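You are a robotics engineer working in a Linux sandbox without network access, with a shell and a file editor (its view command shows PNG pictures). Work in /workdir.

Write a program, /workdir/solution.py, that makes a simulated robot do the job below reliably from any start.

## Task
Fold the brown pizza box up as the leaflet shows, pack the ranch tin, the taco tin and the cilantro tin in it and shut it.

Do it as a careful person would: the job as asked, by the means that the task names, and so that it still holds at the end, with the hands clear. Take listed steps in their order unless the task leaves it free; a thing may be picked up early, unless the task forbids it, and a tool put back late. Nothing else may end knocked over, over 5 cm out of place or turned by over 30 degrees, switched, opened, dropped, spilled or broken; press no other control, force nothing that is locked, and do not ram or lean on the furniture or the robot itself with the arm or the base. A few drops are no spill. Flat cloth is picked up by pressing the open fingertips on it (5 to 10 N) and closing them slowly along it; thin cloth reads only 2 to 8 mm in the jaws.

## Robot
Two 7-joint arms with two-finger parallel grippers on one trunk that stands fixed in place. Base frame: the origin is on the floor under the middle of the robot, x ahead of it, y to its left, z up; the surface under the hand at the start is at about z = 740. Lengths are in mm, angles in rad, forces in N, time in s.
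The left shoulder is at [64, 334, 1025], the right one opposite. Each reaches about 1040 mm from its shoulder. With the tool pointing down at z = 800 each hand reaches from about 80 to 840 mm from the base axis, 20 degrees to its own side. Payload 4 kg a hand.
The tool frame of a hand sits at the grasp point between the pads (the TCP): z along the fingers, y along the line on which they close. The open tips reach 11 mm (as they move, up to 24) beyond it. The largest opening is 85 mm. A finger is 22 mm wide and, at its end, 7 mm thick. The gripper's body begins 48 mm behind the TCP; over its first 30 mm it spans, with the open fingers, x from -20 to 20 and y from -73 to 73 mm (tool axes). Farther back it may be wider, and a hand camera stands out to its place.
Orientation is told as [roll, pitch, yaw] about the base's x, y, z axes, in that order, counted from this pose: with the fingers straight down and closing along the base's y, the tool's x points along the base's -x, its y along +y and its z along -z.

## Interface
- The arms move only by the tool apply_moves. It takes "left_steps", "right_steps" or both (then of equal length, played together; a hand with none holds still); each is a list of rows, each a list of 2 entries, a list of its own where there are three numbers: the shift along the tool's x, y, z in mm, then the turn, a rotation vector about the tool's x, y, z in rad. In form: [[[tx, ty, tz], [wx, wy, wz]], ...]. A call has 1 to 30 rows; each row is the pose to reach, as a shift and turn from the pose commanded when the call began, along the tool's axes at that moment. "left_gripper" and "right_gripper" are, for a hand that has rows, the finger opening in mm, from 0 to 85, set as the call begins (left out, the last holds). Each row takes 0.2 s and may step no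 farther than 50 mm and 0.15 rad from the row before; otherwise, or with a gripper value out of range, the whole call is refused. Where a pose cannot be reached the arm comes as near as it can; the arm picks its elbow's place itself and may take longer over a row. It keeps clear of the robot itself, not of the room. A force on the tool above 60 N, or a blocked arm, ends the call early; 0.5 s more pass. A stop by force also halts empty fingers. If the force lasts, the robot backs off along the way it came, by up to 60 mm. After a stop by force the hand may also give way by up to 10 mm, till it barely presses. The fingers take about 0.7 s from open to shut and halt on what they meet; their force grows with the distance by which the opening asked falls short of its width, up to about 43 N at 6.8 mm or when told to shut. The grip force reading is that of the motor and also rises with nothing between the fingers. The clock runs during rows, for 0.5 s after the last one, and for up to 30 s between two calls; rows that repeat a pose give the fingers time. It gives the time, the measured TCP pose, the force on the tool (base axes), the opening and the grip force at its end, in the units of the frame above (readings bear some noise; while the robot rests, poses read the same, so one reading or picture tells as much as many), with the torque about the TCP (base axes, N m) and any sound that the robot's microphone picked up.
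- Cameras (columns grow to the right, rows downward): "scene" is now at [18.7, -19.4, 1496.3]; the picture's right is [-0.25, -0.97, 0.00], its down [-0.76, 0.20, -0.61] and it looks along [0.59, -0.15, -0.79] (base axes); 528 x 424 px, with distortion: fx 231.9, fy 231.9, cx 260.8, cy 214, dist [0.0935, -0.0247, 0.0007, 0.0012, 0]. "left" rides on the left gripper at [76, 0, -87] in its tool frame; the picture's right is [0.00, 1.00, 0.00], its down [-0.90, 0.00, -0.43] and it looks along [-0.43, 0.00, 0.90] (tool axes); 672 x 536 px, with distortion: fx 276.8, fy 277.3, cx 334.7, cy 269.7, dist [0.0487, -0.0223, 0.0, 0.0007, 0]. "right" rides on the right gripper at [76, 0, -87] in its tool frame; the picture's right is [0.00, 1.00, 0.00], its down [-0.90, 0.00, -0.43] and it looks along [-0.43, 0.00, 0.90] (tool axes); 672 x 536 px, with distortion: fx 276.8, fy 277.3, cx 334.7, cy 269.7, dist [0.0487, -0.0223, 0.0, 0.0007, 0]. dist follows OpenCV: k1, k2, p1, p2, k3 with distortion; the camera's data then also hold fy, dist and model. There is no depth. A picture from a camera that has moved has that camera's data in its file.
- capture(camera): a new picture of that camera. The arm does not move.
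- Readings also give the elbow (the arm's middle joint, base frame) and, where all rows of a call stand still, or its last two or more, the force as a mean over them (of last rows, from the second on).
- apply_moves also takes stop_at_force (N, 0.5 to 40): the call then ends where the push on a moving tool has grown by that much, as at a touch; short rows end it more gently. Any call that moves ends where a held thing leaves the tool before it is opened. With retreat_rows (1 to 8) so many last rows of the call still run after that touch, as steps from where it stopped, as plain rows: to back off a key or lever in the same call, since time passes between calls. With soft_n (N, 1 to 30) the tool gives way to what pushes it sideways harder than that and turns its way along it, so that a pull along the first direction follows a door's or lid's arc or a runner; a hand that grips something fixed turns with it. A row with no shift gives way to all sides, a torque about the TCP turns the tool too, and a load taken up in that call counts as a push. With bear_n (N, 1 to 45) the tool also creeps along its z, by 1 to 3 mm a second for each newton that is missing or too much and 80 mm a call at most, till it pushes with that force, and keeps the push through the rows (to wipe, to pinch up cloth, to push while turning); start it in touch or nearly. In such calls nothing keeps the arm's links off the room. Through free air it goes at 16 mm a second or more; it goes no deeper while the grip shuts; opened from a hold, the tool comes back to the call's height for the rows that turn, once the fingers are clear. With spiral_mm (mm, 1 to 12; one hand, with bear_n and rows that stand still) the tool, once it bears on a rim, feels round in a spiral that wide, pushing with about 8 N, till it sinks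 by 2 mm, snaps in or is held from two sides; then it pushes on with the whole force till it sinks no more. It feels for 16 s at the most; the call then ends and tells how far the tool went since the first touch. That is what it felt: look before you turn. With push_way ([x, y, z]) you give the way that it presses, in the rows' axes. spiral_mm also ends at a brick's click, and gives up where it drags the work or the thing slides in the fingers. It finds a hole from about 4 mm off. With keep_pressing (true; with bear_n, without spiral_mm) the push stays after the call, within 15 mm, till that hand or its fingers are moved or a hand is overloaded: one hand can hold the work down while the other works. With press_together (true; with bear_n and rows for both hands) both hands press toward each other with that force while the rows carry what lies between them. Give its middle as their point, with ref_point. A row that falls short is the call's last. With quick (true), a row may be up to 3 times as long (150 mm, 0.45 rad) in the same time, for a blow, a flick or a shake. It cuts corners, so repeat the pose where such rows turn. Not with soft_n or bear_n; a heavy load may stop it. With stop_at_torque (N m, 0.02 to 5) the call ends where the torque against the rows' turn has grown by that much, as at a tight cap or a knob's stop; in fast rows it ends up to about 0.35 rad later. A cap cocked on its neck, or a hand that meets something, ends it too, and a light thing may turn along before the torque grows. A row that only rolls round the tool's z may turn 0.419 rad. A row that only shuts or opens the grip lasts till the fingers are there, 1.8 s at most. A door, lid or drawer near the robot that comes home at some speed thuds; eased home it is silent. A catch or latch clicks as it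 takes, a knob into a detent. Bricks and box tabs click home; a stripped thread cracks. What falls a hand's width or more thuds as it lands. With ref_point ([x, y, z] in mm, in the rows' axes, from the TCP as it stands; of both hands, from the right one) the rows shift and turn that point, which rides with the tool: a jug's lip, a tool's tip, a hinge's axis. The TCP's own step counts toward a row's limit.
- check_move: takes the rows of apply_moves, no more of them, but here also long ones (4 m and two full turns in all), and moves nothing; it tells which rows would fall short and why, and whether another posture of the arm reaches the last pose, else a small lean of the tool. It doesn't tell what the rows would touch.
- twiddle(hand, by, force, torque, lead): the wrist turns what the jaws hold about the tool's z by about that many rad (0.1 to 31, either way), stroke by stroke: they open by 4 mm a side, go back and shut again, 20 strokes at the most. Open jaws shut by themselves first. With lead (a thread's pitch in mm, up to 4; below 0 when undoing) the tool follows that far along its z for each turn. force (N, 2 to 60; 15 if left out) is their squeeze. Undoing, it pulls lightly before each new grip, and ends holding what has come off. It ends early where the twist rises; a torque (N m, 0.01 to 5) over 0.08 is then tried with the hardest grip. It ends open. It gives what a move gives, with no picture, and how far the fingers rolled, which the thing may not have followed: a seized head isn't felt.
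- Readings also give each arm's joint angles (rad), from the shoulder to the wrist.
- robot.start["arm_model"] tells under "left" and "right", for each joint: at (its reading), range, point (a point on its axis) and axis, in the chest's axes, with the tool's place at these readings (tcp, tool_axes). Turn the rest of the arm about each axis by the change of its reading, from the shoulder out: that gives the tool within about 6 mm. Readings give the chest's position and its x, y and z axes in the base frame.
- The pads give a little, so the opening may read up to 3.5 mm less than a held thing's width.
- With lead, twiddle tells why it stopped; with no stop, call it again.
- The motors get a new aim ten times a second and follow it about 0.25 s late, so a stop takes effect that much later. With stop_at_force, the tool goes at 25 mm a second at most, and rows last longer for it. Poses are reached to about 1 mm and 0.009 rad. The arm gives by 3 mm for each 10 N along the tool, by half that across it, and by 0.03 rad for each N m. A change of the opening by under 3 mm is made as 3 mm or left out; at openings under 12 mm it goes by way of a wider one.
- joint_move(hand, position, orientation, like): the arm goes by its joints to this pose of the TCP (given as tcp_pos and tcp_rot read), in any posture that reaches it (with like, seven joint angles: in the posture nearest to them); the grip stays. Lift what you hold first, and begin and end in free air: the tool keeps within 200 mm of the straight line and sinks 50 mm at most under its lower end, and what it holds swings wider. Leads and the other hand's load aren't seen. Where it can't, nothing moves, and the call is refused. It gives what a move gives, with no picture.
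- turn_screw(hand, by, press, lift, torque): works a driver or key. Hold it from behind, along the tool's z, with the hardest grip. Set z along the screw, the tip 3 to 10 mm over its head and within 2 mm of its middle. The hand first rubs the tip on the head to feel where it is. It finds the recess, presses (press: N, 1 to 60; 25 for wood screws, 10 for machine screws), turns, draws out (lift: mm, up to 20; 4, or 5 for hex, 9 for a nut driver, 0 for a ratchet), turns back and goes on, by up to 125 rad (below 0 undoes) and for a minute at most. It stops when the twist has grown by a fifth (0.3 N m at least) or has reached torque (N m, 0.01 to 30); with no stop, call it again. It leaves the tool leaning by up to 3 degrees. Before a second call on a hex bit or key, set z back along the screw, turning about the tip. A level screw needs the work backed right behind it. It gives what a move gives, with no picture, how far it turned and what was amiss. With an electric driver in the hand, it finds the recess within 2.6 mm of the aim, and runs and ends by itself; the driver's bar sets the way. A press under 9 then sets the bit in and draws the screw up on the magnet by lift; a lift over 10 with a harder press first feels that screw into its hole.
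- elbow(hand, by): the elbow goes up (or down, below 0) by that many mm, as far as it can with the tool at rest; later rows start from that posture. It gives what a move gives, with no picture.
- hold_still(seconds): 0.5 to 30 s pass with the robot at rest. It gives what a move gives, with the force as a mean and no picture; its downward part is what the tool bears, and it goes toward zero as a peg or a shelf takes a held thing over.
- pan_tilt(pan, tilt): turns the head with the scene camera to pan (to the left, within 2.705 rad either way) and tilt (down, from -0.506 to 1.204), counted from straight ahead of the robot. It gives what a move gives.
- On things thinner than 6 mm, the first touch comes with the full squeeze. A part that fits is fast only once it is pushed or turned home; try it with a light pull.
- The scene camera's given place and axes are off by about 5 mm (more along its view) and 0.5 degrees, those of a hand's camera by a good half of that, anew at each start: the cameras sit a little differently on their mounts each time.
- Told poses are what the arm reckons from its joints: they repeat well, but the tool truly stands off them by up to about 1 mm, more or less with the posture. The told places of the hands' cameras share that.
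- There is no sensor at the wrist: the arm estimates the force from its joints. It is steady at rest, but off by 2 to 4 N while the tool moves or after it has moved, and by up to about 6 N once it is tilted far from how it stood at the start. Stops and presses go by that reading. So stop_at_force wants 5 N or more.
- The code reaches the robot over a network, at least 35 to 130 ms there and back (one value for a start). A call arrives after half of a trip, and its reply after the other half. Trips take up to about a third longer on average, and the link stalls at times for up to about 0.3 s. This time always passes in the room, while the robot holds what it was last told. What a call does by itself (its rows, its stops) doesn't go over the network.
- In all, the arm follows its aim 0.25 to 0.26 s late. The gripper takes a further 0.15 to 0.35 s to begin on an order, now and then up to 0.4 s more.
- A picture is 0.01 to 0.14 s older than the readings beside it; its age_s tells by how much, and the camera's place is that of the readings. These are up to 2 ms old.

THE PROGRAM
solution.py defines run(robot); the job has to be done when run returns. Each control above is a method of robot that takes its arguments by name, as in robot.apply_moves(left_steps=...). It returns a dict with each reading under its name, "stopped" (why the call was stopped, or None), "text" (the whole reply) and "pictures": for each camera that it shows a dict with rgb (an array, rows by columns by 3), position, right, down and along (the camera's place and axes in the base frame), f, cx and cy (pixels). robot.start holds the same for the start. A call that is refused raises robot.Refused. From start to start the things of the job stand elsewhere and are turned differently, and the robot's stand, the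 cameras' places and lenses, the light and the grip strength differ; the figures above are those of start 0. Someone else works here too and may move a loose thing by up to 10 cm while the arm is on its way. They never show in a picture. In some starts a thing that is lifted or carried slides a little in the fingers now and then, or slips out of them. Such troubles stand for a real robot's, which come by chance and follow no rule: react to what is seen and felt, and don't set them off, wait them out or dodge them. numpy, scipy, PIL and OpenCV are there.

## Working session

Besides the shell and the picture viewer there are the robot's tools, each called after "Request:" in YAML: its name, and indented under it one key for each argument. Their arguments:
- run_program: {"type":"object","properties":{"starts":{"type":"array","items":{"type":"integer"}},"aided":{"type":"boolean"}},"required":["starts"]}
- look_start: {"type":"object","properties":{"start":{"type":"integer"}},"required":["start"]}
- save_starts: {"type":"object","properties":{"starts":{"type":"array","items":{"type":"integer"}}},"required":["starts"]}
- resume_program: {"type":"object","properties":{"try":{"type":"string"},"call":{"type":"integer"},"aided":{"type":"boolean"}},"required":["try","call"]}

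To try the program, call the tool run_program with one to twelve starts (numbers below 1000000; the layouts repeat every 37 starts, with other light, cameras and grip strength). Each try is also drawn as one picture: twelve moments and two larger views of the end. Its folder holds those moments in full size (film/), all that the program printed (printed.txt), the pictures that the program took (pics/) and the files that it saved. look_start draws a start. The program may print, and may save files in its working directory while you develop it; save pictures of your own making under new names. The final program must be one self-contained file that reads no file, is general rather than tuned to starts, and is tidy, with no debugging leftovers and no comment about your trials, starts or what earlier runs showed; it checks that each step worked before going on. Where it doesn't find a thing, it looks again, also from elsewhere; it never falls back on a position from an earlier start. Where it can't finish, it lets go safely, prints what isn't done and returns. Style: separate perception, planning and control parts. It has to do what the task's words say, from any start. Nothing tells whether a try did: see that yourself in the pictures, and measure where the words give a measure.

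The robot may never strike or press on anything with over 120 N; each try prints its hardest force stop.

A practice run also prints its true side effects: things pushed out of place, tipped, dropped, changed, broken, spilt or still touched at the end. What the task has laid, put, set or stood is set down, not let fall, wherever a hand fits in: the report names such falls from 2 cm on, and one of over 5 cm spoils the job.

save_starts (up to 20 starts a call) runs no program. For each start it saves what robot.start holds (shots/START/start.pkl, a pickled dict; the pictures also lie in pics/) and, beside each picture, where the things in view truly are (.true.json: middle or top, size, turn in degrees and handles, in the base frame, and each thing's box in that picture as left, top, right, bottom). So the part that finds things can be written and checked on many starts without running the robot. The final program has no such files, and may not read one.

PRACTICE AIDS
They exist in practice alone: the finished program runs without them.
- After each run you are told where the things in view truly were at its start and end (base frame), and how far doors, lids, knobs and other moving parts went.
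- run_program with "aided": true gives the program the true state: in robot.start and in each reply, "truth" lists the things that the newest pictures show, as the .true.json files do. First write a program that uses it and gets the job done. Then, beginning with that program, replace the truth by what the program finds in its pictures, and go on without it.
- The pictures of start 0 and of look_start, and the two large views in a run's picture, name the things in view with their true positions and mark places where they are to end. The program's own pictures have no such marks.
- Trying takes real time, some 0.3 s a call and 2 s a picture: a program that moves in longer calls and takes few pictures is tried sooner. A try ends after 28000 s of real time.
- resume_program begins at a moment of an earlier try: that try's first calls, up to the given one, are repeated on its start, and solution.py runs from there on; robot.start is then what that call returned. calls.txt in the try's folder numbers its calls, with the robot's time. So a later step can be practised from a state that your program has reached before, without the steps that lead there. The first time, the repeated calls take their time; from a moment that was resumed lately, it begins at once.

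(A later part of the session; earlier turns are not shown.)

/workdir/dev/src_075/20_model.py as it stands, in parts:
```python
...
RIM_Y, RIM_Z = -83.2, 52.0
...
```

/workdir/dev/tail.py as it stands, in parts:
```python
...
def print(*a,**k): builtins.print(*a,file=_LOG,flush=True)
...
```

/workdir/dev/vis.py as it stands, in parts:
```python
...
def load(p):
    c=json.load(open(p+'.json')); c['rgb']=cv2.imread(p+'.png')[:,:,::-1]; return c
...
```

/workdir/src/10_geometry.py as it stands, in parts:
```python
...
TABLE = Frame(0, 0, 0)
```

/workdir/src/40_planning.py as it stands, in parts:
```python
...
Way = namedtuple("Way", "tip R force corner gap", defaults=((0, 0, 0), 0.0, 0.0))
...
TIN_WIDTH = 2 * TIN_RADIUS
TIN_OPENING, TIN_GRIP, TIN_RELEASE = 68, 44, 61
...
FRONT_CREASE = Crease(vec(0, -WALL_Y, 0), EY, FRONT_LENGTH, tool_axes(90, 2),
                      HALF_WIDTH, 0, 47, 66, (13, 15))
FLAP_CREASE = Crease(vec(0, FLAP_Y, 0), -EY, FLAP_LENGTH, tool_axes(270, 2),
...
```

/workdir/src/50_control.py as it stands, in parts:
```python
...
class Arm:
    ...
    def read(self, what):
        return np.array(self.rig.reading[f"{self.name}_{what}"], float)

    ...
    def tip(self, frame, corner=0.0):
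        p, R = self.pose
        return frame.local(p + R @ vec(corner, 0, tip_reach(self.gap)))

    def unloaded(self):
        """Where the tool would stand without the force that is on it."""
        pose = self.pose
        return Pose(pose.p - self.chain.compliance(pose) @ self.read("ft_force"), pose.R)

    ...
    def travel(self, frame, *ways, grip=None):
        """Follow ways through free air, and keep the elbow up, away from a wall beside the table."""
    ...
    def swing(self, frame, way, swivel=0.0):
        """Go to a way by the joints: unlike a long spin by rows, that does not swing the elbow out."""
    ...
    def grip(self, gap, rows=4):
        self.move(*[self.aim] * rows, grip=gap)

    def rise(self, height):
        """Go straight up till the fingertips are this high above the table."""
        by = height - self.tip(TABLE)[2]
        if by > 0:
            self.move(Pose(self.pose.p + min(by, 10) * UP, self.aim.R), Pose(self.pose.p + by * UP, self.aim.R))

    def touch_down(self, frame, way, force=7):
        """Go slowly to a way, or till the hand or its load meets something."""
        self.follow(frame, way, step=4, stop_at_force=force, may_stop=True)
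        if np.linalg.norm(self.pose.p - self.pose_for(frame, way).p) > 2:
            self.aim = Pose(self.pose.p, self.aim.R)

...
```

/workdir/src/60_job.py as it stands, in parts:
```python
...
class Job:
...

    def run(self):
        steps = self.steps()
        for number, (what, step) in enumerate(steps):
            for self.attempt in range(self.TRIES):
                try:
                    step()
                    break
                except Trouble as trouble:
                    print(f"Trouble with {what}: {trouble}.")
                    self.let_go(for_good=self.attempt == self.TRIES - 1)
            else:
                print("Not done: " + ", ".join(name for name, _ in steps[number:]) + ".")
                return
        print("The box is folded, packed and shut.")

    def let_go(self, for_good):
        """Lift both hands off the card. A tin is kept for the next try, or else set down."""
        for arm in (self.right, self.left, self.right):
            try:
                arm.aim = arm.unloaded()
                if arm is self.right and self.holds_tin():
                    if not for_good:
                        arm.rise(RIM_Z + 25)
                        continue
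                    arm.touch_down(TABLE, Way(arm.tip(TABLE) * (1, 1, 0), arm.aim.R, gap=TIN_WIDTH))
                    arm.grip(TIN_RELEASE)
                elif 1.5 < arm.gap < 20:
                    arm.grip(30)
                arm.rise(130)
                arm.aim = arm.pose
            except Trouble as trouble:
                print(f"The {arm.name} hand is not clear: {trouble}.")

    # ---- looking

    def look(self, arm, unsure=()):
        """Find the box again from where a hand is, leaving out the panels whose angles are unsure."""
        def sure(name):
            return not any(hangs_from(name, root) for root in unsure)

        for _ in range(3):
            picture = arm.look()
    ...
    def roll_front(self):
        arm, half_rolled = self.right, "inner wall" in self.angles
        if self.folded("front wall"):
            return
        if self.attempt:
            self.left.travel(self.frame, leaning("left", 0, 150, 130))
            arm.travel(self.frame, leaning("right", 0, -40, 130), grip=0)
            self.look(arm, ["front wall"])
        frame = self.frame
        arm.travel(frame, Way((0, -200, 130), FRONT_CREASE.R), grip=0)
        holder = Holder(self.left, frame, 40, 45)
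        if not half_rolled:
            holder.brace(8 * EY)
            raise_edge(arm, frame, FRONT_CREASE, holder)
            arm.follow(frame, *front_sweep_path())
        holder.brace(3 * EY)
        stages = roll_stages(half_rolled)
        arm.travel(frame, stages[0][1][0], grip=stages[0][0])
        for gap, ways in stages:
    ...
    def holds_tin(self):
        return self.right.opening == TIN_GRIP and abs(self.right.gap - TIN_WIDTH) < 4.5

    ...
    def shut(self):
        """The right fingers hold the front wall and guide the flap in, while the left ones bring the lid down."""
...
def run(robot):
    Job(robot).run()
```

Request:
run_program:
  starts: [17,19,26,30,21,33]
  aided: true

```text
start 17: the program ran to its end; ended at 592 s after 309 calls; force stops 0; side effects: none; picture: runs/079_start17/film.png
truly, at the start (base frame, mm): brown pizza box middle [617.0, -35.0, 741.0], turned -8.0 degrees; ranch tin middle [801.0, -298.0, 758.0], turned 93.0 degrees; brown pizza box inside top [617.0, -33.0, 743.0], turned -8.0 degrees; taco tin middle [714.0, -327.0, 758.0], turned 100.0 degrees; cilantro tin middle [623.0, -324.0, 758.0], turned 107.0 degrees; brown pizza box left back ear middle [516.0, 90.0, 741.0], turned to 0.0 degrees (shut 90.0, open 0.0); brown pizza box left side middle [501.0, -20.0, 741.0], turned to 0.0 degrees (shut 90.0, open 0.0); brown pizza box left lid wing middle [540.0, 198.0, 741.0], turned to 0.0 degrees (shut 90.0, open 0.0); brown pizza box back wall middle [631.0, 76.0, 741.0], turned to -0.0 degrees (shut 90.0, open 0.0); brown pizza box inner wall middle [595.0, -200.0, 741.0], turned to 0.0 degrees (shut 90.0, open 0.0); brown pizza box lid middle [645.0, 181.0, 741.0], turned to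 0.0 degrees (shut 90.0, open 0.0); seasoning board middle [713.0, -319.0, 744.0], turned 98.0 degrees; brown pizza box wall top middle [598.0, -173.0, 741.0], turned to -0.0 degrees (shut 90.0, open 0.0); brown pizza box left front ear middle [487.0, -131.0, 741.0], turned to -0.0 degrees (shut 90.0, open 0.0); brown pizza box front wall middle [602.0, -145.0, 741.0], turned to -0.0 degrees (shut 90.0, open 0.0); brown pizza box lid flap middle [658.0, 281.0, 741.0], turned to 0.0 degrees (shut 90.0, open 0.0)
truly, at the end (base frame, mm): brown pizza box middle [493.0, -77.0, 741.0], turned 0.0 degrees; ranch tin middle [533.0, -95.0, 753.0], turned 113.0 degrees; brown pizza box wall top middle [493.0, -161.0, 791.0], turned to 89.2 degrees (shut 90.0, open 0.0); brown pizza box front wall middle [493.0, -164.0, 766.0], turned to 89.4 degrees (shut 90.0, open 0.0); brown pizza box inner wall middle [493.0, -157.0, 766.0], turned to 90.0 degrees (shut 90.0, open 0.0); brown pizza box lid flap middle [493.0, -153.0, 764.0], turned to 85.7 degrees (shut 90.0, open 0.0); brown pizza box lid middle [493.0, -71.0, 787.0], turned to 94.1 degrees (shut 90.0, open 0.0); brown pizza box left lid wing middle [409.0, -73.0, 768.0], turned to 97.1 degrees (shut 90.0, open 0.0); brown pizza box right lid wing middle [578.0, -74.0, 768.0], turned to 95.8 degrees (shut 90.0, open 0.0); brown pizza box left side middle [402.0, -77.0, 766.0], turned to 90.2 degrees (shut 90.0, open 0.0); brown pizza box right side middle [584.0, -78.0, 766.0], turned to 91.3 degrees (shut 90.0, open 0.0); brown pizza box back wall middle [494.0, 10.0, 766.0], turned to 88.1 degrees (shut 90.0, open 0.0); brown pizza box left back ear middle [430.0, 4.0, 766.0], turned to 94.5 degrees (shut 90.0,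 open 0.0); brown pizza box right back ear middle [557.0, 3.0, 765.0], turned to 95.4 degrees (shut 90.0, open 0.0); seasoning board middle [713.0, -320.0, 744.0], turned 98.0 degrees
truly, parts that move: brown pizza box left back ear turns from 90 (shut) to 0 (open) degrees: 0 at the start, -60.3 to 172 on the way, 94.5 at the end; brown pizza box left side turns from 90 (shut) to 0 (open) degrees: 0 at the start, 0 to 155.3 on the way, 90.2 at the end; brown pizza box left lid wing turns from 90 (shut) to 0 (open) degrees: 0 at the start, -0.1 to 167.1 on the way, 97.1 at the end; brown pizza box back wall turns from 90 (shut) to 0 (open) degrees: -0 at the start, -0.2 to 90.7 on the way, 88.1 at the end; brown pizza box inner wall turns from 90 (shut) to 0 (open) degrees: 0 at the start, -1 to 108.6 on the way, 90 at the end; brown pizza box lid turns from 90 (shut) to 0 (open) degrees: 0 at the start, -1.2 to 94.1 on the way, 94.1 at the end; brown pizza box wall top turns from 90 (shut) to 0 (open) degrees: -0 at the start, -0 to 98.5 on the way, 89.2 at the end; brown pizza box left front ear turns from 90 (shut) to 0 (open) degrees: -0 at the start, -60.4 to 171.9 on the way, 89.6 at the end

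start 19: the program ran to its end; ended at 617 s after 322 calls; force stops 0; side effects: none; picture: runs/079_start19/film.png
truly, at the start (base frame, mm): brown pizza box middle [649.0, 46.0, 741.0], turned 23.0 degrees; ranch tin middle [582.0, -385.0, 758.0], turned -83.0 degrees; brown pizza box inside top [649.0, 48.0, 743.0], turned 23.0 degrees; taco tin middle [667.0, -350.0, 758.0], turned -76.0 degrees; cilantro tin middle [758.0, -346.0, 758.0], turned -69.0 degrees; brown pizza box left back ear middle [499.0, 103.0, 741.0], turned to 0.0 degrees (shut 90.0, open 0.0); brown pizza box left lid wing middle [466.0, 208.0, 741.0], turned to 0.0 degrees (shut 90.0, open 0.0); brown pizza box left side middle [543.0, 1.0, 741.0], turned to 0.0 degrees (shut 90.0, open 0.0); brown pizza box back wall middle [606.0, 149.0, 741.0], turned to -0.0 degrees (shut 90.0, open 0.0); seasoning board middle [669.0, -357.0, 744.0], turned -78.0 degrees; brown pizza box lid middle [565.0, 246.0, 741.0], turned to 0.0 degrees (shut 90.0, open 0.0); brown pizza box lid flap middle [525.0, 340.0, 741.0], turned to 0.0 degrees (shut 90.0, open 0.0); brown pizza box left front ear middle [587.0, -102.0, 741.0], turned to -0.0 degrees (shut 90.0, open 0.0); brown pizza box right back ear middle [713.0, 194.0, 741.0], turned to 0.0 degrees (shut 90.0, open 0.0); brown pizza box right lid wing middle [661.0, 291.0, 741.0], turned to 0.0 degrees (shut 90.0, open 0.0); brown pizza box front wall middle [693.0, -56.0, 741.0], turned to -0.0 degrees (shut 90.0, open 0.0)
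truly, at the end (base frame, mm): brown pizza box middle [494.0, -76.0, 741.0], turned -2.0 degrees; brown pizza box wall top middle [492.0, -159.0, 791.0], turned to 90.5 degrees (shut 90.0, open 0.0); brown pizza box front wall middle [492.0, -162.0, 766.0], turned to 89.4 degrees (shut 90.0, open 0.0); brown pizza box inner wall middle [492.0, -155.0, 766.0], turned to 88.7 degrees (shut 90.0, open 0.0); brown pizza box lid flap middle [492.0, -151.0, 764.0], turned to 85.6 degrees (shut 90.0, open 0.0); brown pizza box lid middle [494.0, -69.0, 787.0], turned to 94.2 degrees (shut 90.0, open 0.0); brown pizza box left lid wing middle [409.0, -69.0, 768.0], turned to 95.7 degrees (shut 90.0, open 0.0); brown pizza box right lid wing middle [580.0, -74.0, 768.0], turned to 94.7 degrees (shut 90.0, open 0.0); brown pizza box left side middle [403.0, -73.0, 766.0], turned to 89.8 degrees (shut 90.0, open 0.0); brown pizza box right side middle [585.0, -78.0, 766.0], turned to 91.3 degrees (shut 90.0, open 0.0); brown pizza box back wall middle [497.0, 12.0, 766.0], turned to 88.1 degrees (shut 90.0, open 0.0); brown pizza box left back ear middle [432.0, 7.0, 766.0], turned to 94.2 degrees (shut 90.0, open 0.0); brown pizza box right back ear middle [560.0, 3.0, 765.0], turned to 95.3 degrees (shut 90.0, open 0.0); seasoning board middle [669.0, -357.0, 744.0], turned -78.0 degrees
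truly, parts that move: brown pizza box left back ear turns from 90 (shut) to 0 (open) degrees: 0 at the start, -59.3 to 171.9 on the way, 94.2 at the end; brown pizza box left lid wing turns from 90 (shut) to 0 (open) degrees: 0 at the start, -0.2 to 164.9 on the way, 95.7 at the end; brown pizza box left side turns from 90 (shut) to 0 (open) degrees: 0 at the start, 0 to 155 on the way, 89.8 at the end; brown pizza box back wall turns from 90 (shut) to 0 (open) degrees: -0 at the start, -0.1 to 90.7 on the way, 88.1 at the end; brown pizza box lid turns from 90 (shut) to 0 (open) degrees: 0 at the start, -1.3 to 94.2 on the way, 94.2 at the end; brown pizza box lid flap turns from 90 (shut) to 0 (open) degrees: 0 at the start, 0 to 112.8 on the way, 85.6 at the end; brown pizza box left front ear turns from 90 (shut) to 0 (open) degrees: -0 at the start, -59.3 to 171.5 on the way, 89.6 at the end; brown pizza box right back ear turns from 90 (shut) to 0 (open) degrees: 0 at the start, -67.9 to 172 on the way, 95.3 at the end

start 26: the program ran to its end; ended at 572 s after 303 calls; force stops 0; side effects: none; picture: runs/079_start26/film.png
truly, at the start (base frame, mm): brown pizza box middle [567.0, -23.0, 741.0], turned -8.0 degrees; ranch tin middle [582.0, -392.0, 758.0], turned 66.0 degrees; brown pizza box inside top [567.0, -21.0, 743.0], turned -8.0 degrees; taco tin middle [491.0, -379.0, 758.0], turned 73.0 degrees; cilantro tin middle [411.0, -335.0, 758.0], turned 80.0 degrees; brown pizza box left side middle [452.0, -7.0, 741.0], turned to 0.0 degrees (shut 90.0, open 0.0); brown pizza box left front ear middle [437.0, -118.0, 741.0], turned to -0.0 degrees (shut 90.0, open 0.0); brown pizza box left back ear middle [467.0,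 103.0, 741.0], turned to 0.0 degrees (shut 90.0, open 0.0); seasoning board middle [494.0, -371.0, 744.0], turned 71.0 degrees; brown pizza box front wall middle [552.0, -133.0, 741.0], turned to -0.0 degrees (shut 90.0, open 0.0); brown pizza box wall top middle [548.0, -161.0, 741.0], turned to -0.0 degrees (shut 90.0, open 0.0); brown pizza box back wall middle [582.0, 87.0, 741.0], turned to -0.0 degrees (shut 90.0, open 0.0); brown pizza box inner wall middle [544.0, -188.0, 741.0], turned to -0.0 degrees (shut 90.0, open 0.0); brown pizza box left lid wing middle [492.0, 210.0, 741.0], turned to 0.0 degrees (shut 90.0, open 0.0); brown pizza box lid middle [597.0, 192.0, 741.0], turned to 0.0 degrees (shut 90.0, open 0.0); brown pizza box right side middle [682.0, -39.0, 741.0], turned to 0.0 degrees (shut 90.0, open 0.0)
truly, at the end (base frame, mm): brown pizza box middle [495.0, -77.0, 741.0], turned 0.0 degrees; brown pizza box wall top middle [496.0, -160.0, 790.0], turned to 90.7 degrees (shut 90.0, open 0.0); brown pizza box front wall middle [496.0, -164.0, 766.0], turned to 89.4 degrees (shut 90.0, open 0.0); brown pizza box inner wall middle [496.0, -156.0, 766.0], turned to 88.5 degrees (shut 90.0, open 0.0); brown pizza box lid flap middle [496.0, -152.0, 766.0], turned to 86.4 degrees (shut 90.0, open 0.0); brown pizza box lid middle [495.0, -70.0, 788.0], turned to 93.5 degrees (shut 90.0, open 0.0); brown pizza box right lid wing middle [580.0, -72.0, 769.0], turned to 96.6 degrees (shut 90.0, open 0.0); brown pizza box left lid wing middle [410.0, -73.0, 769.0], turned to 96.4 degrees (shut 90.0, open 0.0); brown pizza box right side middle [586.0, -76.0, 766.0], turned to 91.4 degrees (shut 90.0, open 0.0); brown pizza box left side middle [404.0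, -77.0, 766.0], turned to 91.1 degrees (shut 90.0, open 0.0); brown pizza box back wall middle [495.0, 11.0, 766.0], turned to 88.0 degrees (shut 90.0, open 0.0); brown pizza box right back ear middle [558.0, 4.0, 765.0], turned to 95.2 degrees (shut 90.0, open 0.0); brown pizza box left back ear middle [431.0, 4.0, 765.0], turned to 94.9 degrees (shut 90.0, open 0.0); seasoning board middle [494.0, -371.0, 744.0], turned 71.0 degrees; pizza box leaflet middle [847.0, 31.0, 873.0], turned -98.0 degrees
truly, parts that move: brown pizza box left side turns from 90 (shut) to 0 (open) degrees: 0 at the start, 0 to 157.8 on the way, 91.1 at the end; brown pizza box left front ear turns from 90 (shut) to 0 (open) degrees: -0 at the start, -68.1 to 172 on the way, 89.6 at the end; brown pizza box left back ear turns from 90 (shut) to 0 (open) degrees: 0 at the start, -68 to 172 on the way, 94.9 at the end; brown pizza box front wall turns from 90 (shut) to 0 (open) degrees: -0 at the start, -0 to 90.8 on the way, 89.4 at the end; brown pizza box wall top turns from 90 (shut) to 0 (open) degrees: -0 at the start, -0 to 98.4 on the way, 90.7 at the end; brown pizza box back wall turns from 90 (shut) to 0 (open) degrees: -0 at the start, -0.2 to 90.7 on the way, 88 at the end; brown pizza box inner wall turns from 90 (shut) to 0 (open) degrees: -0 at the start, -1.2 to 109 on the way, 88.5 at the end; brown pizza box left lid wing turns from 90 (shut) to 0 (open) degrees: 0 at the start, 0 to 166.2 on the way, 96.4 at the end

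start 30: the program ran to its end; ended at 608 s after 306 calls; force stops 0; side effects: none; picture: runs/079_start30/film.png
truly, at the start (base frame, mm): brown pizza box middle [538.0, -70.0, 741.0], turned 32.0 degrees; ranch tin middle [746.0, -389.0, 758.0], turned 70.0 degrees; brown pizza box inside top [537.0, -69.0, 743.0], turned 32.0 degrees; taco tin middle [655.0, -382.0, 758.0], turned 77.0 degrees; cilantro tin middle [572.0, -343.0, 758.0], turned 84.0 degrees; brown pizza box back wall middle [479.0, 24.0, 741.0], turned to -0.0 degrees (shut 90.0, open 0.0); brown pizza box lid middle [423.0, 115.0, 741.0], turned to -0.0 degrees (shut 90.0, open 0.0); brown pizza box left back ear middle [381.0, -37.0, 741.0], turned to 0.0 degrees (shut 90.0, open 0.0); brown pizza box right back ear middle [578.0, 85.0, 741.0], turned to 0.0 degrees (shut 90.0, open 0.0); brown pizza box left lid wing middle [332.0, 62.0, 741.0], turned to 0.0 degrees (shut 90.0, open 0.0); brown pizza box right lid wing middle [512.0, 173.0, 741.0], turned to 0.0 degrees (shut 90.0, open 0.0); brown pizza box left side middle [439.0, -131.0, 741.0], turned to 0.0 degrees (shut 90.0, open 0.0); brown pizza box lid flap middle [370.0, 201.0, 741.0], turned to 0.0 degrees (shut 90.0, open 0.0); brown pizza box right side middle [636.0, -9.0, 741.0], turned to 0.0 degrees (shut 90.0, open 0.0); brown pizza box front wall middle [596.0, -165.0, 741.0], turned to -0.0 degrees (shut 90.0, open 0.0); brown pizza box left front ear middle [498.0, -227.0, 741.0], turned to -0.0 degrees (shut 90.0, open 0.0)
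truly, at the end (base frame, mm): brown pizza box middle [497.0, -80.0, 741.0], turned -2.0 degrees; brown pizza box wall top middle [495.0, -163.0, 791.0], turned to 89.2 degrees (shut 90.0, open 0.0); brown pizza box front wall middle [495.0, -166.0, 766.0], turned to 89.4 degrees (shut 90.0, open 0.0); brown pizza box lid flap middle [495.0, -155.0, 768.0], turned to 86.7 degrees (shut 90.0, open 0.0); brown pizza box inner wall middle [495.0, -159.0, 766.0], turned to 90.0 degrees (shut 90.0, open 0.0); brown pizza box lid middle [497.0, -73.0, 789.0], turned to 93.0 degrees (shut 90.0, open 0.0); brown pizza box left lid wing middle [413.0, -73.0, 770.0], turned to 96.3 degrees (shut 90.0, open 0.0); brown pizza box right lid wing middle [582.0, -78.0, 770.0], turned to 95.9 degrees (shut 90.0, open 0.0); brown pizza box left side middle [406.0, -77.0, 766.0], turned to 89.8 degrees (shut 90.0, open 0.0); brown pizza box right side middle [588.0, -82.0, 766.0], turned to 91.3 degrees (shut 90.0, open 0.0); brown pizza box back wall middle [500.0, 8.0, 766.0], turned to 87.9 degrees (shut 90.0, open 0.0); brown pizza box right back ear middle [563.0, 0.0, 765.0], turned to 94.7 degrees (shut 90.0, open 0.0); brown pizza box left back ear middle [436.0, 4.0, 766.0], turned to 93.6 degrees (shut 90.0, open 0.0); seasoning board middle [657.0, -374.0, 744.0], turned 75.0 degrees
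truly, parts that move: brown pizza box back wall turns from 90 (shut) to 0 (open) degrees: -0 at the start, -0.2 to 90.7 on the way, 87.9 at the end; brown pizza box lid turns from 90 (shut) to 0 (open) degrees: -0 at the start, -1 to 93 on the way, 93 at the end; brown pizza box left back ear turns from 90 (shut) to 0 (open) degrees: 0 at the start, -57.2 to 172 on the way, 93.6 at the end; brown pizza box right back ear turns from 90 (shut) to 0 (open) degrees: 0 at the start, -68 to 172 on the way, 94.7 at the end; brown pizza box left lid wing turns from 90 (shut) to 0 (open) degrees: 0 at the start, 0 to 165.8 on the way, 96.3 at the end; brown pizza box right lid wing turns from 90 (shut) to 0 (open) degrees: 0 at the start, 0 to 165.4 on the way, 95.9 at the end; brown pizza box left side turns from 90 (shut) to 0 (open) degrees: 0 at the start, 0 to 154.4 on the way, 89.8 at the end; brown pizza box lid flap turns from 90 (shut) to 0 (open) degrees: 0 at the start, 0 to 112.8 on the way, 86.7 at the end

start 21: the program ran to its end; ended at 605 s after 308 calls; force stops 0; side effects: none; picture: runs/079_start21/film.png
truly, at the start (base frame, mm): brown pizza box middle [568.0, 33.0, 741.0], turned 34.0 degrees; ranch tin middle [770.0, -345.0, 758.0], turned 62.0 degrees; brown pizza box inside top [567.0, 35.0, 743.0], turned 34.0 degrees; taco tin middle [681.0, -326.0, 758.0], turned 69.0 degrees; cilantro tin middle [604.0, -276.0, 758.0], turned 76.0 degrees; brown pizza box back wall middle [506.0, 126.0, 741.0], turned to -0.0 degrees (shut 90.0, open 0.0); brown pizza box right back ear middle [603.0, 190.0, 741.0], turned to 0.0 degrees (shut 90.0, open 0.0); brown pizza box left back ear middle [410.0, 60.0, 741.0], turned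 to 0.0 degrees (shut 90.0, open 0.0); brown pizza box right side middle [664.0, 98.0, 741.0], turned to -0.0 degrees (shut 90.0, open 0.0); brown pizza box lid middle [447.0, 214.0, 741.0], turned to -0.0 degrees (shut 90.0, open 0.0); brown pizza box left side middle [472.0, -32.0, 741.0], turned to 0.0 degrees (shut 90.0, open 0.0); seasoning board middle [684.0, -318.0, 744.0], turned 67.0 degrees; brown pizza box right lid wing middle [533.0, 275.0, 741.0], turned to 0.0 degrees (shut 90.0, open 0.0); brown pizza box left lid wing middle [357.0, 157.0, 741.0], turned to 0.0 degrees (shut 90.0, open 0.0); brown pizza box front wall middle [630.0, -59.0, 741.0], turned to -0.0 degrees (shut 90.0, open 0.0); brown pizza box wall top middle [646.0, -82.0, 741.0], turned to -0.0 degrees (shut 90.0, open 0.0)
truly, at the end (base frame, mm): brown pizza box middle [496.0, -64.0, 741.0], turned -3.0 degrees; brown pizza box wall top middle [492.0, -148.0, 791.0], turned to 88.1 degrees (shut 90.0, open 0.0); brown pizza box front wall middle [492.0, -151.0, 766.0], turned to 89.4 degrees (shut 90.0, open 0.0); brown pizza box inner wall middle [492.0, -144.0, 767.0], turned to 91.1 degrees (shut 90.0, open 0.0); brown pizza box lid flap middle [492.0, -140.0, 765.0], turned to 85.9 degrees (shut 90.0, open 0.0); brown pizza box lid middle [496.0, -58.0, 788.0], turned to 93.9 degrees (shut 90.0, open 0.0); brown pizza box left lid wing middle [411.0, -56.0, 769.0], turned to 96.3 degrees (shut 90.0, open 0.0); brown pizza box right lid wing middle [581.0, -65.0, 769.0], turned to 96.5 degrees (shut 90.0, open 0.0); brown pizza box left side middle [404.0, -60.0, 766.0], turned to 89.6 degrees (shut 90.0, open 0.0); brown pizza box right side middle [587.0, -69.0, 766.0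], turned to 91.3 degrees (shut 90.0, open 0.0); brown pizza box back wall middle [500.0, 23.0, 766.0], turned to 88.1 degrees (shut 90.0, open 0.0); brown pizza box right back ear middle [563.0, 13.0, 765.0], turned to 95.3 degrees (shut 90.0, open 0.0); brown pizza box left back ear middle [436.0, 21.0, 766.0], turned to 92.3 degrees (shut 90.0, open 0.0); seasoning board middle [684.0, -318.0, 744.0], turned 67.0 degrees
truly, parts that move: brown pizza box back wall turns from 90 (shut) to 0 (open) degrees: -0 at the start, -0.1 to 90.7 on the way, 88.1 at the end; brown pizza box right back ear turns from 90 (shut) to 0 (open) degrees: 0 at the start, -68.1 to 172 on the way, 95.3 at the end; brown pizza box left back ear turns from 90 (shut) to 0 (open) degrees: 0 at the start, -53.2 to 170.6 on the way, 92.3 at the end; brown pizza box right side turns from 90 (shut) to 0 (open) degrees: -0 at the start, -0 to 157.8 on the way, 91.3 at the end; brown pizza box lid turns from 90 (shut) to 0 (open) degrees: -0 at the start, -1.1 to 93.9 on the way, 93.9 at the end; brown pizza box left side turns from 90 (shut) to 0 (open) degrees: 0 at the start, -0.6 to 153.1 on the way, 89.6 at the end; brown pizza box right lid wing turns from 90 (shut) to 0 (open) degrees: 0 at the start, 0 to 166.2 on the way, 96.5 at the end; brown pizza box left lid wing turns from 90 (shut) to 0 (open) degrees: 0 at the start, -0.3 to 165.8 on the way, 96.3 at the end

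start 33: the program ran to its end; ended at 572 s after 293 calls; force stops 0; side effects: none; picture: runs/079_start33/film.png
truly, at the start (base frame, mm): brown pizza box middle [548.0, -45.0, 741.0], turned -1.0 degrees; ranch tin middle [783.0, -413.0, 758.0], turned 74.0 degrees; brown pizza box inside top [548.0, -43.0, 743.0], turned -1.0 degrees; taco tin middle [692.0, -412.0, 758.0], turned 81.0 degrees; cilantro tin middle [606.0, -379.0, 758.0], turned 88.0 degrees; seasoning board middle [693.0, -404.0, 744.0], turned 79.0 degrees; brown pizza box back wall middle [551.0, 67.0, 741.0], turned to -0.0 degrees (shut 90.0, open 0.0); brown pizza box left back ear middle [435.0, 69.0, 741.0], turned to 0.0 degrees (shut 90.0, open 0.0); brown pizza box left side middle [431.0, -42.0, 741.0], turned to 0.0 degrees (shut 90.0, open 0.0); brown pizza box right back ear middle [666.0, 63.0, 741.0], turned to 0.0 degrees (shut 90.0, open 0.0); brown pizza box right side middle [664.0, -48.0, 741.0], turned to 0.0 degrees (shut 90.0, open 0.0); brown pizza box lid middle [553.0, 173.0, 741.0], turned to 0.0 degrees (shut 90.0, open 0.0); brown pizza box front wall middle [545.0, -156.0, 741.0], turned to -0.0 degrees (shut 90.0, open 0.0); brown pizza box inner wall middle [543.0, -211.0, 741.0], turned to -0.0 degrees (shut 90.0, open 0.0); brown pizza box left lid wing middle [447.0, 179.0, 741.0], turned to 0.0 degrees (shut 90.0, open 0.0); brown pizza box right lid wing middle [659.0, 173.0, 741.0], turned to 0.0 degrees (shut 90.0, open 0.0)
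truly, at the end (base frame, mm): brown pizza box middle [521.0, -78.0, 741.0], turned -1.0 degrees; brown pizza box wall top middle [520.0, -161.0, 791.0], turned to 89.1 degrees (shut 90.0, open 0.0); brown pizza box front wall middle [520.0, -165.0, 766.0], turned to 89.4 degrees (shut 90.0, open 0.0); brown pizza box inner wall middle [520.0, -158.0, 766.0], turned to 90.1 degrees (shut 90.0, open 0.0); brown pizza box lid flap middle [520.0, -153.0, 765.0], turned to 85.8 degrees (shut 90.0, open 0.0); brown pizza box lid middle [522.0, -71.0, 788.0], turned to 94.0 degrees (shut 90.0, open 0.0); brown pizza box left lid wing middle [437.0, -73.0, 769.0], turned to 96.2 degrees (shut 90.0, open 0.0); brown pizza box right lid wing middle [606.0, -75.0, 769.0], turned to 96.3 degrees (shut 90.0, open 0.0); brown pizza box back wall middle [523.0, 10.0, 766.0], turned to 87.9 degrees (shut 90.0, open 0.0); brown pizza box left side middle [430.0, -77.0, 766.0], turned to 89.9 degrees (shut 90.0, open 0.0); brown pizza box right side middle [612.0, -79.0, 766.0], turned to 91.2 degrees (shut 90.0, open 0.0); brown pizza box left back ear middle [459.0, 5.0, 766.0], turned to 93.0 degrees (shut 90.0, open 0.0); brown pizza box right back ear middle [586.0, 2.0, 765.0], turned to 93.8 degrees (shut 90.0, open 0.0); seasoning board middle [692.0, -405.0, 744.0], turned 79.0 degrees; pizza box leaflet middle [888.0, -43.0, 873.0], turned -90.0 degrees
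truly, parts that move: brown pizza box back wall turns from 90 (shut) to 0 (open) degrees: -0 at the start, -0.2 to 90.7 on the way, 87.9 at the end; brown pizza box left back ear turns from 90 (shut) to 0 (open) degrees: 0 at the start, -58.4 to 172 on the way, 93 at the end; brown pizza box left side turns from 90 (shut) to 0 (open) degrees: 0 at the start, 0 to 154.5 on the way, 89.9 at the end; brown pizza box right back ear turns from 90 (shut) to 0 (open) degrees: 0 at the start, -68.9 to 172 on the way, 93.8 at the end; brown pizza box right side turns from 90 (shut) to 0 (open) degrees: 0 at the start, 0 to 158.1 on the way, 91.2 at the end; brown pizza box lid turns from 90 (shut) to 0 (open) degrees: 0 at the start, -1.2 to 94 on the way, 94 at the end; brown pizza box front wall turns from 90 (shut) to 0 (open) degrees: -0 at the start, -0 to 90.7 on the way, 89.4 at the end; brown pizza box inner wall turns from 90 (shut) to 0 (open) degrees: -0 at the start, -0.9 to 108.9 on the way, 90.1 at the end
```

```bash
cd /workdir; ./S2 079; python3 -c "
import json;t=json.load(open('dev/tables.json'));print([t[str(s)][2] for s in (17,19,21,26,30,33)])"
```

```text
## 079_start17 309 calls
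    plan blank(615.7,-32.9,-7.4) edge 410.1483099069902 clear +180 -> (500.0,17.3,0.0) (500.0,-75.0,0.0)
    near front ear=86 true 94.9 MISMEASURED
END Ns=90 Fs=91 Nfe=90 Ffe=90 Nbe=94 Fbe=96 fw=89 top=89 in=90 bw=88 lid=94 Nw=97 Fw=96 flap=86
ELB-384
## 079_start19 322 calls
    plan blank(649.7,47.5,22.4) edge 408.83835744326734 clear +204 -> (500.0,-30.0,0.0) (500.0,-75.0,0.0)
END Ns=90 Fs=91 Nfe=90 Ffe=90 Nbe=94 Fbe=95 fw=89 top=90 in=89 bw=88 lid=94 Nw=96 Fw=95 flap=86
ELB-409
## 079_start21 308 calls
    plan blank(568.2,34.7,33.8) edge 407.8633148886357 clear +252 -> (500.0,39.7,0.0) (500.0,-60.3,0.0)
    near side=0 true 73.3 MISMEASURED
    near back ear=105 true 95.8 MISMEASURED
END Ns=90 Fs=91 Nfe=90 Ffe=90 Nbe=96 Fbe=96 fw=89 top=88 in=91 bw=88 lid=94 Nw=96 Fw=96 flap=86
ELB-370
## 079_start26 303 calls
    plan blank(568.8,-20.2,-7.7) edge 307.7611682060533 clear +164 -> (500.0,-23.2,0.0) (500.0,-75.0,0.0)
END Ns=91 Fs=91 Nfe=90 Ffe=90 Nbe=95 Fbe=95 fw=89 top=91 in=88 bw=88 lid=94 Nw=96 Fw=97 flap=86
ELB-394
## 079_start30 306 calls
    plan blank(538.5,-68.4,31.1) edge 359.72370635028767 clear +244 -> (500.0,-28.3,0.0) (500.0,-75.0,0.0)
END Ns=90 Fs=91 Nfe=90 Ffe=90 Nbe=94 Fbe=96 fw=89 top=89 in=90 bw=88 lid=93 Nw=96 Fw=96 flap=87
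ELB-388
## 079_start33 293 calls
    plan blank(547.7,-44.5,-1.3) edge 441.46458096679476 clear +248 -> (521.5,-30.0,0.0) (521.5,-75.0,0.0)
END Ns=90 Fs=91 Nfe=90 Ffe=90 Nbe=93 Fbe=94 fw=89 top=89 in=90 bw=88 lid=94 Nw=96 Fw=96 flap=86
ELB-386
[-482.0, -465.0, -495.0, -405.0, -404.0, -524.0]
```

```bash
cd /workdir && grep -h "ELB" runs/079_start19/log.txt | cut -c1-130; echo; grep -h "ELB" runs/079_start26/log.txt | cut -c1-130;  grep -n "== 6" -A14 runs/079_start19/log.txt | cut -c1-200
```

```text
135 260.4 roll_front R[0.4 -81.3 65.8] F[0 -1 1] g50 eo-109 ELB-409 fw=91 top=41 in=7

115 222.2 travel<roll_front R[0.3 -189.9 62.8] F[-1 -1 1] g50 eo-61 ELB-352
117 226.6 roll_front R[0.5 -81.6 67.3] F[-3 -4 6] g52 eo-101 ELB-394 fw=91 top=34 in=12
177:== 6 rolling the front wall call 118
178-119 221.6 travel<roll_front R[1.1 -200.1 131. ] F[0 -1 0] g0 eo45
179-120 224.4 __init__<roll_front L[-0.1 29.4 5.5] F[3 -8 39] g0
180-121 225.2 brace<__init__ L[-0.2 29.3 5.4] F[1 -4 38] g0
181-122 225.9 brace<roll_front L[-0.1 29.3 5.3] F[4 4 35] g0
182-123 228.1 raise_edge<roll_front R[-1. -201.9 0.2] F[-1 -5 2] g0 eo45
183-124 230.0 push_along<raise_edge R[-1. -201.8 -0. ] F[-2 -12 4] g0 eo47
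184-125 234.2 push_along<raise_edge R[-1.8 -176.5 46.3] F[0 -2 -1] g0 eo48 top=9 in=-2
185-126 235.9 raise_edge<roll_front R[-1.7 -178.6 90.3] F[-1 1 -2] g0 eo49
186-127 237.9 raise_edge<roll_front R[-0.5 -201.3 0.3] F[1 -4 2] g0 eo47
187-128 239.9 push_along<raise_edge R[-0.8 -200.9 0.2] F[1 -15 1] g0 eo50
188-129 244.0 push_along<raise_edge R[-1.3 -165.6 46.8] F[-1 -3 1] g0 eo52 fw=9 top=52 in=12
189-130 245.2 raise_edge<roll_front R[-1.2 -165.2 92.1] F[-1 -1 -1] g0 eo52 fw=0 top=21 in=-0
190-131 247.3 raise_edge<roll_front R[-0. -209. 14.8] F[-1 1 0] g0 eo49
191-132 252.8 roll_front R[0.3 -175.6 66.3] F[-1 1 1] g0 eo48 fw=43 top=23 in=1
```

```bash
cd /workdir && python3 - <<'E'
p='/workdir/src/60_job.py'; s=open(p).read()
s=s.replace('''        arm.travel(frame, Way((0, -200, 130), FRONT_CREASE.R), grip=0)
''','''        arm.rise(130)
        arm.swing(frame, Way((0, -200, 130), FRONT_CREASE.R), swivel=0.85)
''')
open(p,'w').write(s)
E
./build dev 6 7 runs/079_start19/state_6_118.json
```

```text
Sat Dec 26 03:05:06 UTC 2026
```

Request:
resume_program:
  try: "runs/079_start19"
  call: 118
  aided: true

```text
start 19: the program ran to its end; ended at 277 s after 29 calls; force stops 0; side effects: none; picture: runs/080_start19/film.png
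truly, at the start (base frame, mm): brown pizza box middle [649.0, 46.0, 741.0], turned 23.0 degrees; ranch tin middle [582.0, -385.0, 758.0], turned -83.0 degrees; brown pizza box inside top [649.0, 48.0, 743.0], turned 23.0 degrees; taco tin middle [667.0, -350.0, 758.0], turned -76.0 degrees; cilantro tin middle [758.0, -346.0, 758.0], turned -69.0 degrees; brown pizza box left back ear middle [499.0, 103.0, 741.0], turned to 0.0 degrees (shut 90.0, open 0.0); brown pizza box left lid wing middle [466.0, 208.0, 741.0], turned to 0.0 degrees (shut 90.0, open 0.0); brown pizza box left side middle [543.0, 1.0, 741.0], turned to 0.0 degrees (shut 90.0, open 0.0); brown pizza box back wall middle [606.0, 149.0, 741.0], turned to -0.0 degrees (shut 90.0, open 0.0); seasoning board middle [669.0, -357.0, 744.0], turned -78.0 degrees; brown pizza box lid middle [565.0, 246.0, 741.0], turned to 0.0 degrees (shut 90.0, open 0.0); brown pizza box lid flap middle [525.0, 340.0, 741.0], turned to 0.0 degrees (shut 90.0, open 0.0); brown pizza box left front ear middle [587.0, -102.0, 741.0], turned to -0.0 degrees (shut 90.0, open 0.0); brown pizza box right back ear middle [713.0, 194.0, 741.0], turned to 0.0 degrees (shut 90.0, open 0.0); brown pizza box right lid wing middle [661.0, 291.0, 741.0], turned to 0.0 degrees (shut 90.0, open 0.0); brown pizza box front wall middle [693.0, -56.0, 741.0], turned to -0.0 degrees (shut 90.0, open 0.0)
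truly, at the end (base frame, mm): brown pizza box middle [497.0, -77.0, 742.0], turned 0.0 degrees; ranch tin middle [582.0, -385.0, 758.0], turned -83.0 degrees; brown pizza box inside top [497.0, -75.0, 743.0], turned 0.0 degrees; taco tin middle [667.0, -350.0, 758.0], turned -76.0 degrees; cilantro tin middle [758.0, -346.0, 758.0], turned -69.0 degrees; brown pizza box wall top middle [497.0, -160.0, 791.0], turned to 86.4 degrees (shut 90.0, open 0.0); brown pizza box inner wall middle [497.0, -156.0, 767.0], turned to 92.7 degrees (shut 90.0, open 0.0); brown pizza box front wall middle [497.0, -163.0, 766.0], turned to 89.4 degrees (shut 90.0, open 0.0); brown pizza box left front ear middle [435.0, -160.0, 766.0], turned to 89.6 degrees (shut 90.0, open 0.0); brown pizza box right front ear middle [558.0, -160.0, 765.0], turned to 89.6 degrees (shut 90.0, open 0.0); brown pizza box lid flap middle [497.0, 242.0, 742.0], turned to 0.2 degrees (shut 90.0, open 0.0); brown pizza box left side middle [405.0, -77.0, 766.0], turned to 90.0 degrees (shut 90.0, open 0.0); brown pizza box right side middle [588.0, -77.0, 766.0], turned to 91.4 degrees (shut 90.0, open 0.0); brown pizza box lid middle [497.0, 141.0, 741.0], turned to 0.0 degrees (shut 90.0, open 0.0); brown pizza box right lid wing middle [603.0, 144.0, 742.0], turned to 0.2 degrees (shut 90.0, open 0.0); brown pizza box left lid wing middle [391.0, 144.0, 742.0], turned to 0.4 degrees (shut 90.0, open 0.0)
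truly, parts that move: brown pizza box left back ear turns from 90 (shut) to 0 (open) degrees: 0 at the start, -59.3 to 171.9 on the way, 95.7 at the end; brown pizza box left lid wing turns from 90 (shut) to 0 (open) degrees: 0 at the start, 0 to 0.4 on the way, 0.4 at the end; brown pizza box left side turns from 90 (shut) to 0 (open) degrees: 0 at the start, 0 to 155 on the way, 90 at the end; brown pizza box back wall turns from 90 (shut) to 0 (open) degrees: -0 at the start, -0.1 to 0.3 on the way, -0 at the end; brown pizza box lid turns from 90 (shut) to 0 (open) degrees: 0 at the start, -0.3 to 0.1 on the way, 0 at the end; brown pizza box lid flap turns from 90 (shut) to 0 (open) degrees: 0 at the start, 0 to 0.2 on the way, 0.2 at the end; brown pizza box left front ear turns from 90 (shut) to 0 (open) degrees: -0 at the start, -59.3 to 171.5 on the way, 89.6 at the end; brown pizza box right back ear turns from 90 (shut) to 0 (open) degrees: 0 at the start, -67.9 to 172 on the way, 96.4 at the end
```

```bash
cd /workdir; ./L | cut -c1-170; for s in 17 26 30 21 33; do grep -h "== 6" -A16 runs/079_start$s/log.txt | grep "push_along\|raise_edge.*top\| roll_front.*fw=4" | cut -c1-130; echo; done
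```

```text
/workdir/runs/080_start19
== 6 rolling the front wall call 118
119 220.8 rise<roll_front R[0.6 -48.9 130.1] F[-2 0 0] g0 Ns=90 Fs=92 Nfe=94 Ffe=95 Nbe=96 Fbe=96 box(500.1,-31.9,1.0)
120 223.3 swing<roll_front joint_move R[0.3 -199.9 130.1] F[-1 1 -2] g0 eo119 q[0.7 0.6 0.8 1.7 -0.6 1. -1.3]
121 226.1 __init__<roll_front L[-0.1 29.3 5.3] F[3 -7 36] g0
122 226.9 brace<__init__ L[-0.1 29.2 5.2] F[0 -2 36] g0
123 227.6 brace<roll_front L[-0. 29.3 5.2] F[4 6 33] g0
124 229.8 raise_edge<roll_front R[-1.1 -202. 0.3] F[-2 -7 3] g0 eo120
125 231.8 push_along<raise_edge R[-1.1 -201.9 0.3] F[-2 -13 3] g0 eo121
126 235.9 push_along<raise_edge R[-0.7 -182.9 47.5] F[0 -8 2] g0 eo122 fw=7 top=28 in=14
127 237.7 raise_edge<roll_front R[-0.3 -215.1 9.3] F[1 1 -2] g0 eo117 fw=-0 top=7 in=-1
128 243.2 roll_front R[-0.3 -175.3 65.8] F[0 2 -1] g0 eo113 fw=44 top=11 in=1
129 244.0 brace<roll_front L[-0.4 29.2 5.2] F[2 1 34] g0
130 247.5 travel<roll_front R[1. -189. 62.9] F[0 -1 -1] g50 fw=46
131 250.7 roll_front R[0.6 -80.5 67.1] F[-1 -2 0] g50 fw=91 top=34 in=12
132 252.2 roll_front R[0.7 -65.7 35.8] F[0 -2 4] g51 top=92
133 253.5 roll_front R[0.6 -69. 30.2] F[-2 -3 7] g43 eo44 top=98 in=23
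134 254.9 roll_front R[1.4 -72.4 22.8] F[-3 -2 4] g34 eo50 Nfe=93 Ffe=93 in=38
135 256.3 roll_front R[1.3 -76.4 11.1] F[-1 -2 -1] g28 eo51 in=57 STOP stopped in row 3 (right hand): the held thing left the tool; the commanded pose is now the measured
136 257.2 roll_front L[-0.1 29.1 5. ] F[3 3 34] g0 R[1.7 -76.8 7.8] F[-1 1 3] g28 eo50
137 259.2 roll_front R[1.4 -85.9 8.9] F[0 -8 7] g10 eo52 Nfe=90 Ffe=90 top=72 in=108
138 260.4 roll_front R[1.4 -85.9 9. ] F[2 -2 -2] g10 eo51
139 261.9 release<roll_front L[0.2 27.7 91.5] F[0 -1 1] g0
140 263.5 travel<roll_front L[0.4 228.2 133.5] F[-2 0 -1] g0
141 264.7 roll_front R[-3.3 -129. 8.7] F[-1 3 -2] g9 eo48 box(497.2,-75.6,0.1)
142 266.9 roll_front R[0.2 -85.1 99.6] F[-1 1 -1] g60 eo48 top=76 in=103
== 7 locking the front wall call 142
143 267.8 rise<view_tray R[0.1 -86.5 100. ] F[0 2 0] g60 eo47
144 271.6 travel<view_tray R[0.3 -21. 132.3] F[-1 -1 0] g0 eo87
145 272.7 travel<view_tray elbow R[0.5 -21.3 132.4] F[-2 1 0] g0 eo71 q[0.7 0.6 0.5 1.7 -0.6 1. -1.4]
146 0.0 look<look capture
    fit (497.2,-76.2,-0.3) err(-0.1,0.1,-0.4) q0.85 s59
147 276.9 lock_front R[-0.6 -85.4 110.6] F[-2 1 0] g0 eo92 top=86 in=93 heard: click, click
The box is folded, packed and shut.
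END Ns=90 Fs=91 Nfe=90 Ffe=90 Nbe=96 Fbe=96 fw=89 top=86 in=93 bw=-0 lid=0 Nw=0 Fw=0 flap=0
111 208.1 push_along<raise_edge R[-1.3 -201.4 -0.1] F[-2 -13 6] g0
112 212.3 push_along<raise_edge R[-1.3 -178. 46.9] F[-2 -7 4] g0 fw=2 top=39 in=15
113 214.1 raise_edge<roll_front R[0.2 -213.2 9.7] F[0 1 0] g0 fw=0 top=14 in=-1
114 219.8 roll_front R[-0.6 -175.6 66.8] F[1 2 0] g0 fw=44 top=16 in=1

110 206.3 push_along<raise_edge R[0.3 -201.6 1.4] F[-1 -13 8] g0
111 210.4 push_along<raise_edge R[-0.1 -184.3 47.5] F[-1 -8 2] g0 fw=8 top=26 in=15
112 212.2 raise_edge<roll_front R[-0.3 -213.4 9.9] F[-1 1 3] g0 fw=0 top=6 in=-1
113 217.7 roll_front R[-0.2 -175.7 65.9] F[-1 0 0] g0 fw=44 top=12 in=1

111 218.1 push_along<raise_edge R[-0.4 -202.1 -0. ] F[-1 -13 0] g0
112 222.2 push_along<raise_edge R[-1.3 -174. 47.2] F[-2 3 -1] g0 top=12 in=-2
115 227.6 push_along<raise_edge R[-1.1 -200.3 -0.1] F[-2 -14 4] g0
116 231.8 push_along<raise_edge R[-1.5 -154.5 46.1] F[0 -4 -1] g0 eo36 fw=12 top=60 in=12
117 234.1 raise_edge<roll_front R[0. -213.4 9.7] F[-1 1 3] g0 fw=1 top=27 in=1
118 239.7 roll_front R[-0.6 -175.2 66.2] F[1 2 -1] g0 fw=43

118 228.0 push_along<raise_edge R[-1.9 -201.4 -0.6] F[0 -13 4] g0 eo41
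119 232.2 push_along<raise_edge R[-1.9 -181.2 46.3] F[0 -8 2] g0 eo42 fw=6 top=32 in=15
120 234.0 raise_edge<roll_front R[0.5 -214.3 9.8] F[0 0 1] g0 eo39 fw=-0 top=11 in=-1
121 239.8 roll_front R[-0.1 -176.5 66.2] F[0 0 0] g0 eo40 fw=44 top=13 in=1

104 202.3 push_along<raise_edge R[-1.7 -200.2 0.2] F[-1 -12 3] g0
105 206.5 push_along<raise_edge R[-1.8 -178.4 47.5] F[0 -7 2] g0 eo36 fw=5 top=34 in=15
106 208.2 raise_edge<roll_front R[0.4 -212.5 9.7] F[2 0 -1] g0 fw=-0 top=11 in=-1
107 213.8 roll_front R[0.1 -176. 66.5] F[1 0 -1] g0 fw=44 top=14 in=1
```

```bash
cd /workdir && python3 - <<'E'
p='/workdir/src/40_planning.py'; s=open(p).read()
s=s.replace("HALF_WIDTH, 0, 47, 66, (13, 15))","HALF_WIDTH, 0, 47, 66, (13,))")
open(p,'w').write(s)
p='/workdir/src/60_job.py'; s=open(p).read()
old=s[s.index('    def run(self):'):s.index('    # ---- looking')]
new='''    def run(self):
        steps = self.steps()
        for number, (what, step) in enumerate(steps):
            if not self.do(what, step):
                print("Not done: " + ", ".join(name for name, _ in steps[number:]) + ".")
                return
        print("The box is folded, packed and shut.")

    def do(self, what, step):
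        """Try a step till it works, as long as both hands get clear after each failure."""
        for self.attempt in range(self.TRIES):
            try:
                step()
                return True
            except Trouble as trouble:
                print(f"Trouble with {what}: {trouble}.")
            last = self.attempt == self.TRIES - 1
            # One hand may be caught under the other, so the first gets a second go.
            self.let_go(self.right, last)
            if not all([self.let_go(self.left, last), self.let_go(self.right, last)]):
                break
        return False

    def let_go(self, arm, for_good):
        """Lift a hand off the card. A tin is kept for the next try, or else set down."""
        try:
            arm.aim = arm.unloaded()
            if arm is self.right and self.holds_tin():
                if not for_good:
                    arm.rise(RIM_Z + 25)
                    return True
                arm.touch_down(TABLE, Way(arm.tip(TABLE) * (1, 1, 0), arm.aim.R, gap=TIN_WIDTH))
                arm.grip(TIN_RELEASE)
            elif 1.5 < arm.gap < 20:
                arm.grip(30)
            arm.rise(130)
            arm.aim = arm.pose
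            return True
        except Trouble as trouble:
            print(f"The {arm.name} hand is not clear: {trouble}.")
            return False

'''
s=s.replace(old,new)
open(p,'w').write(s)
E
./build dev; cp -r src dev/src_081
```

```text
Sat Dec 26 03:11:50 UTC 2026
```

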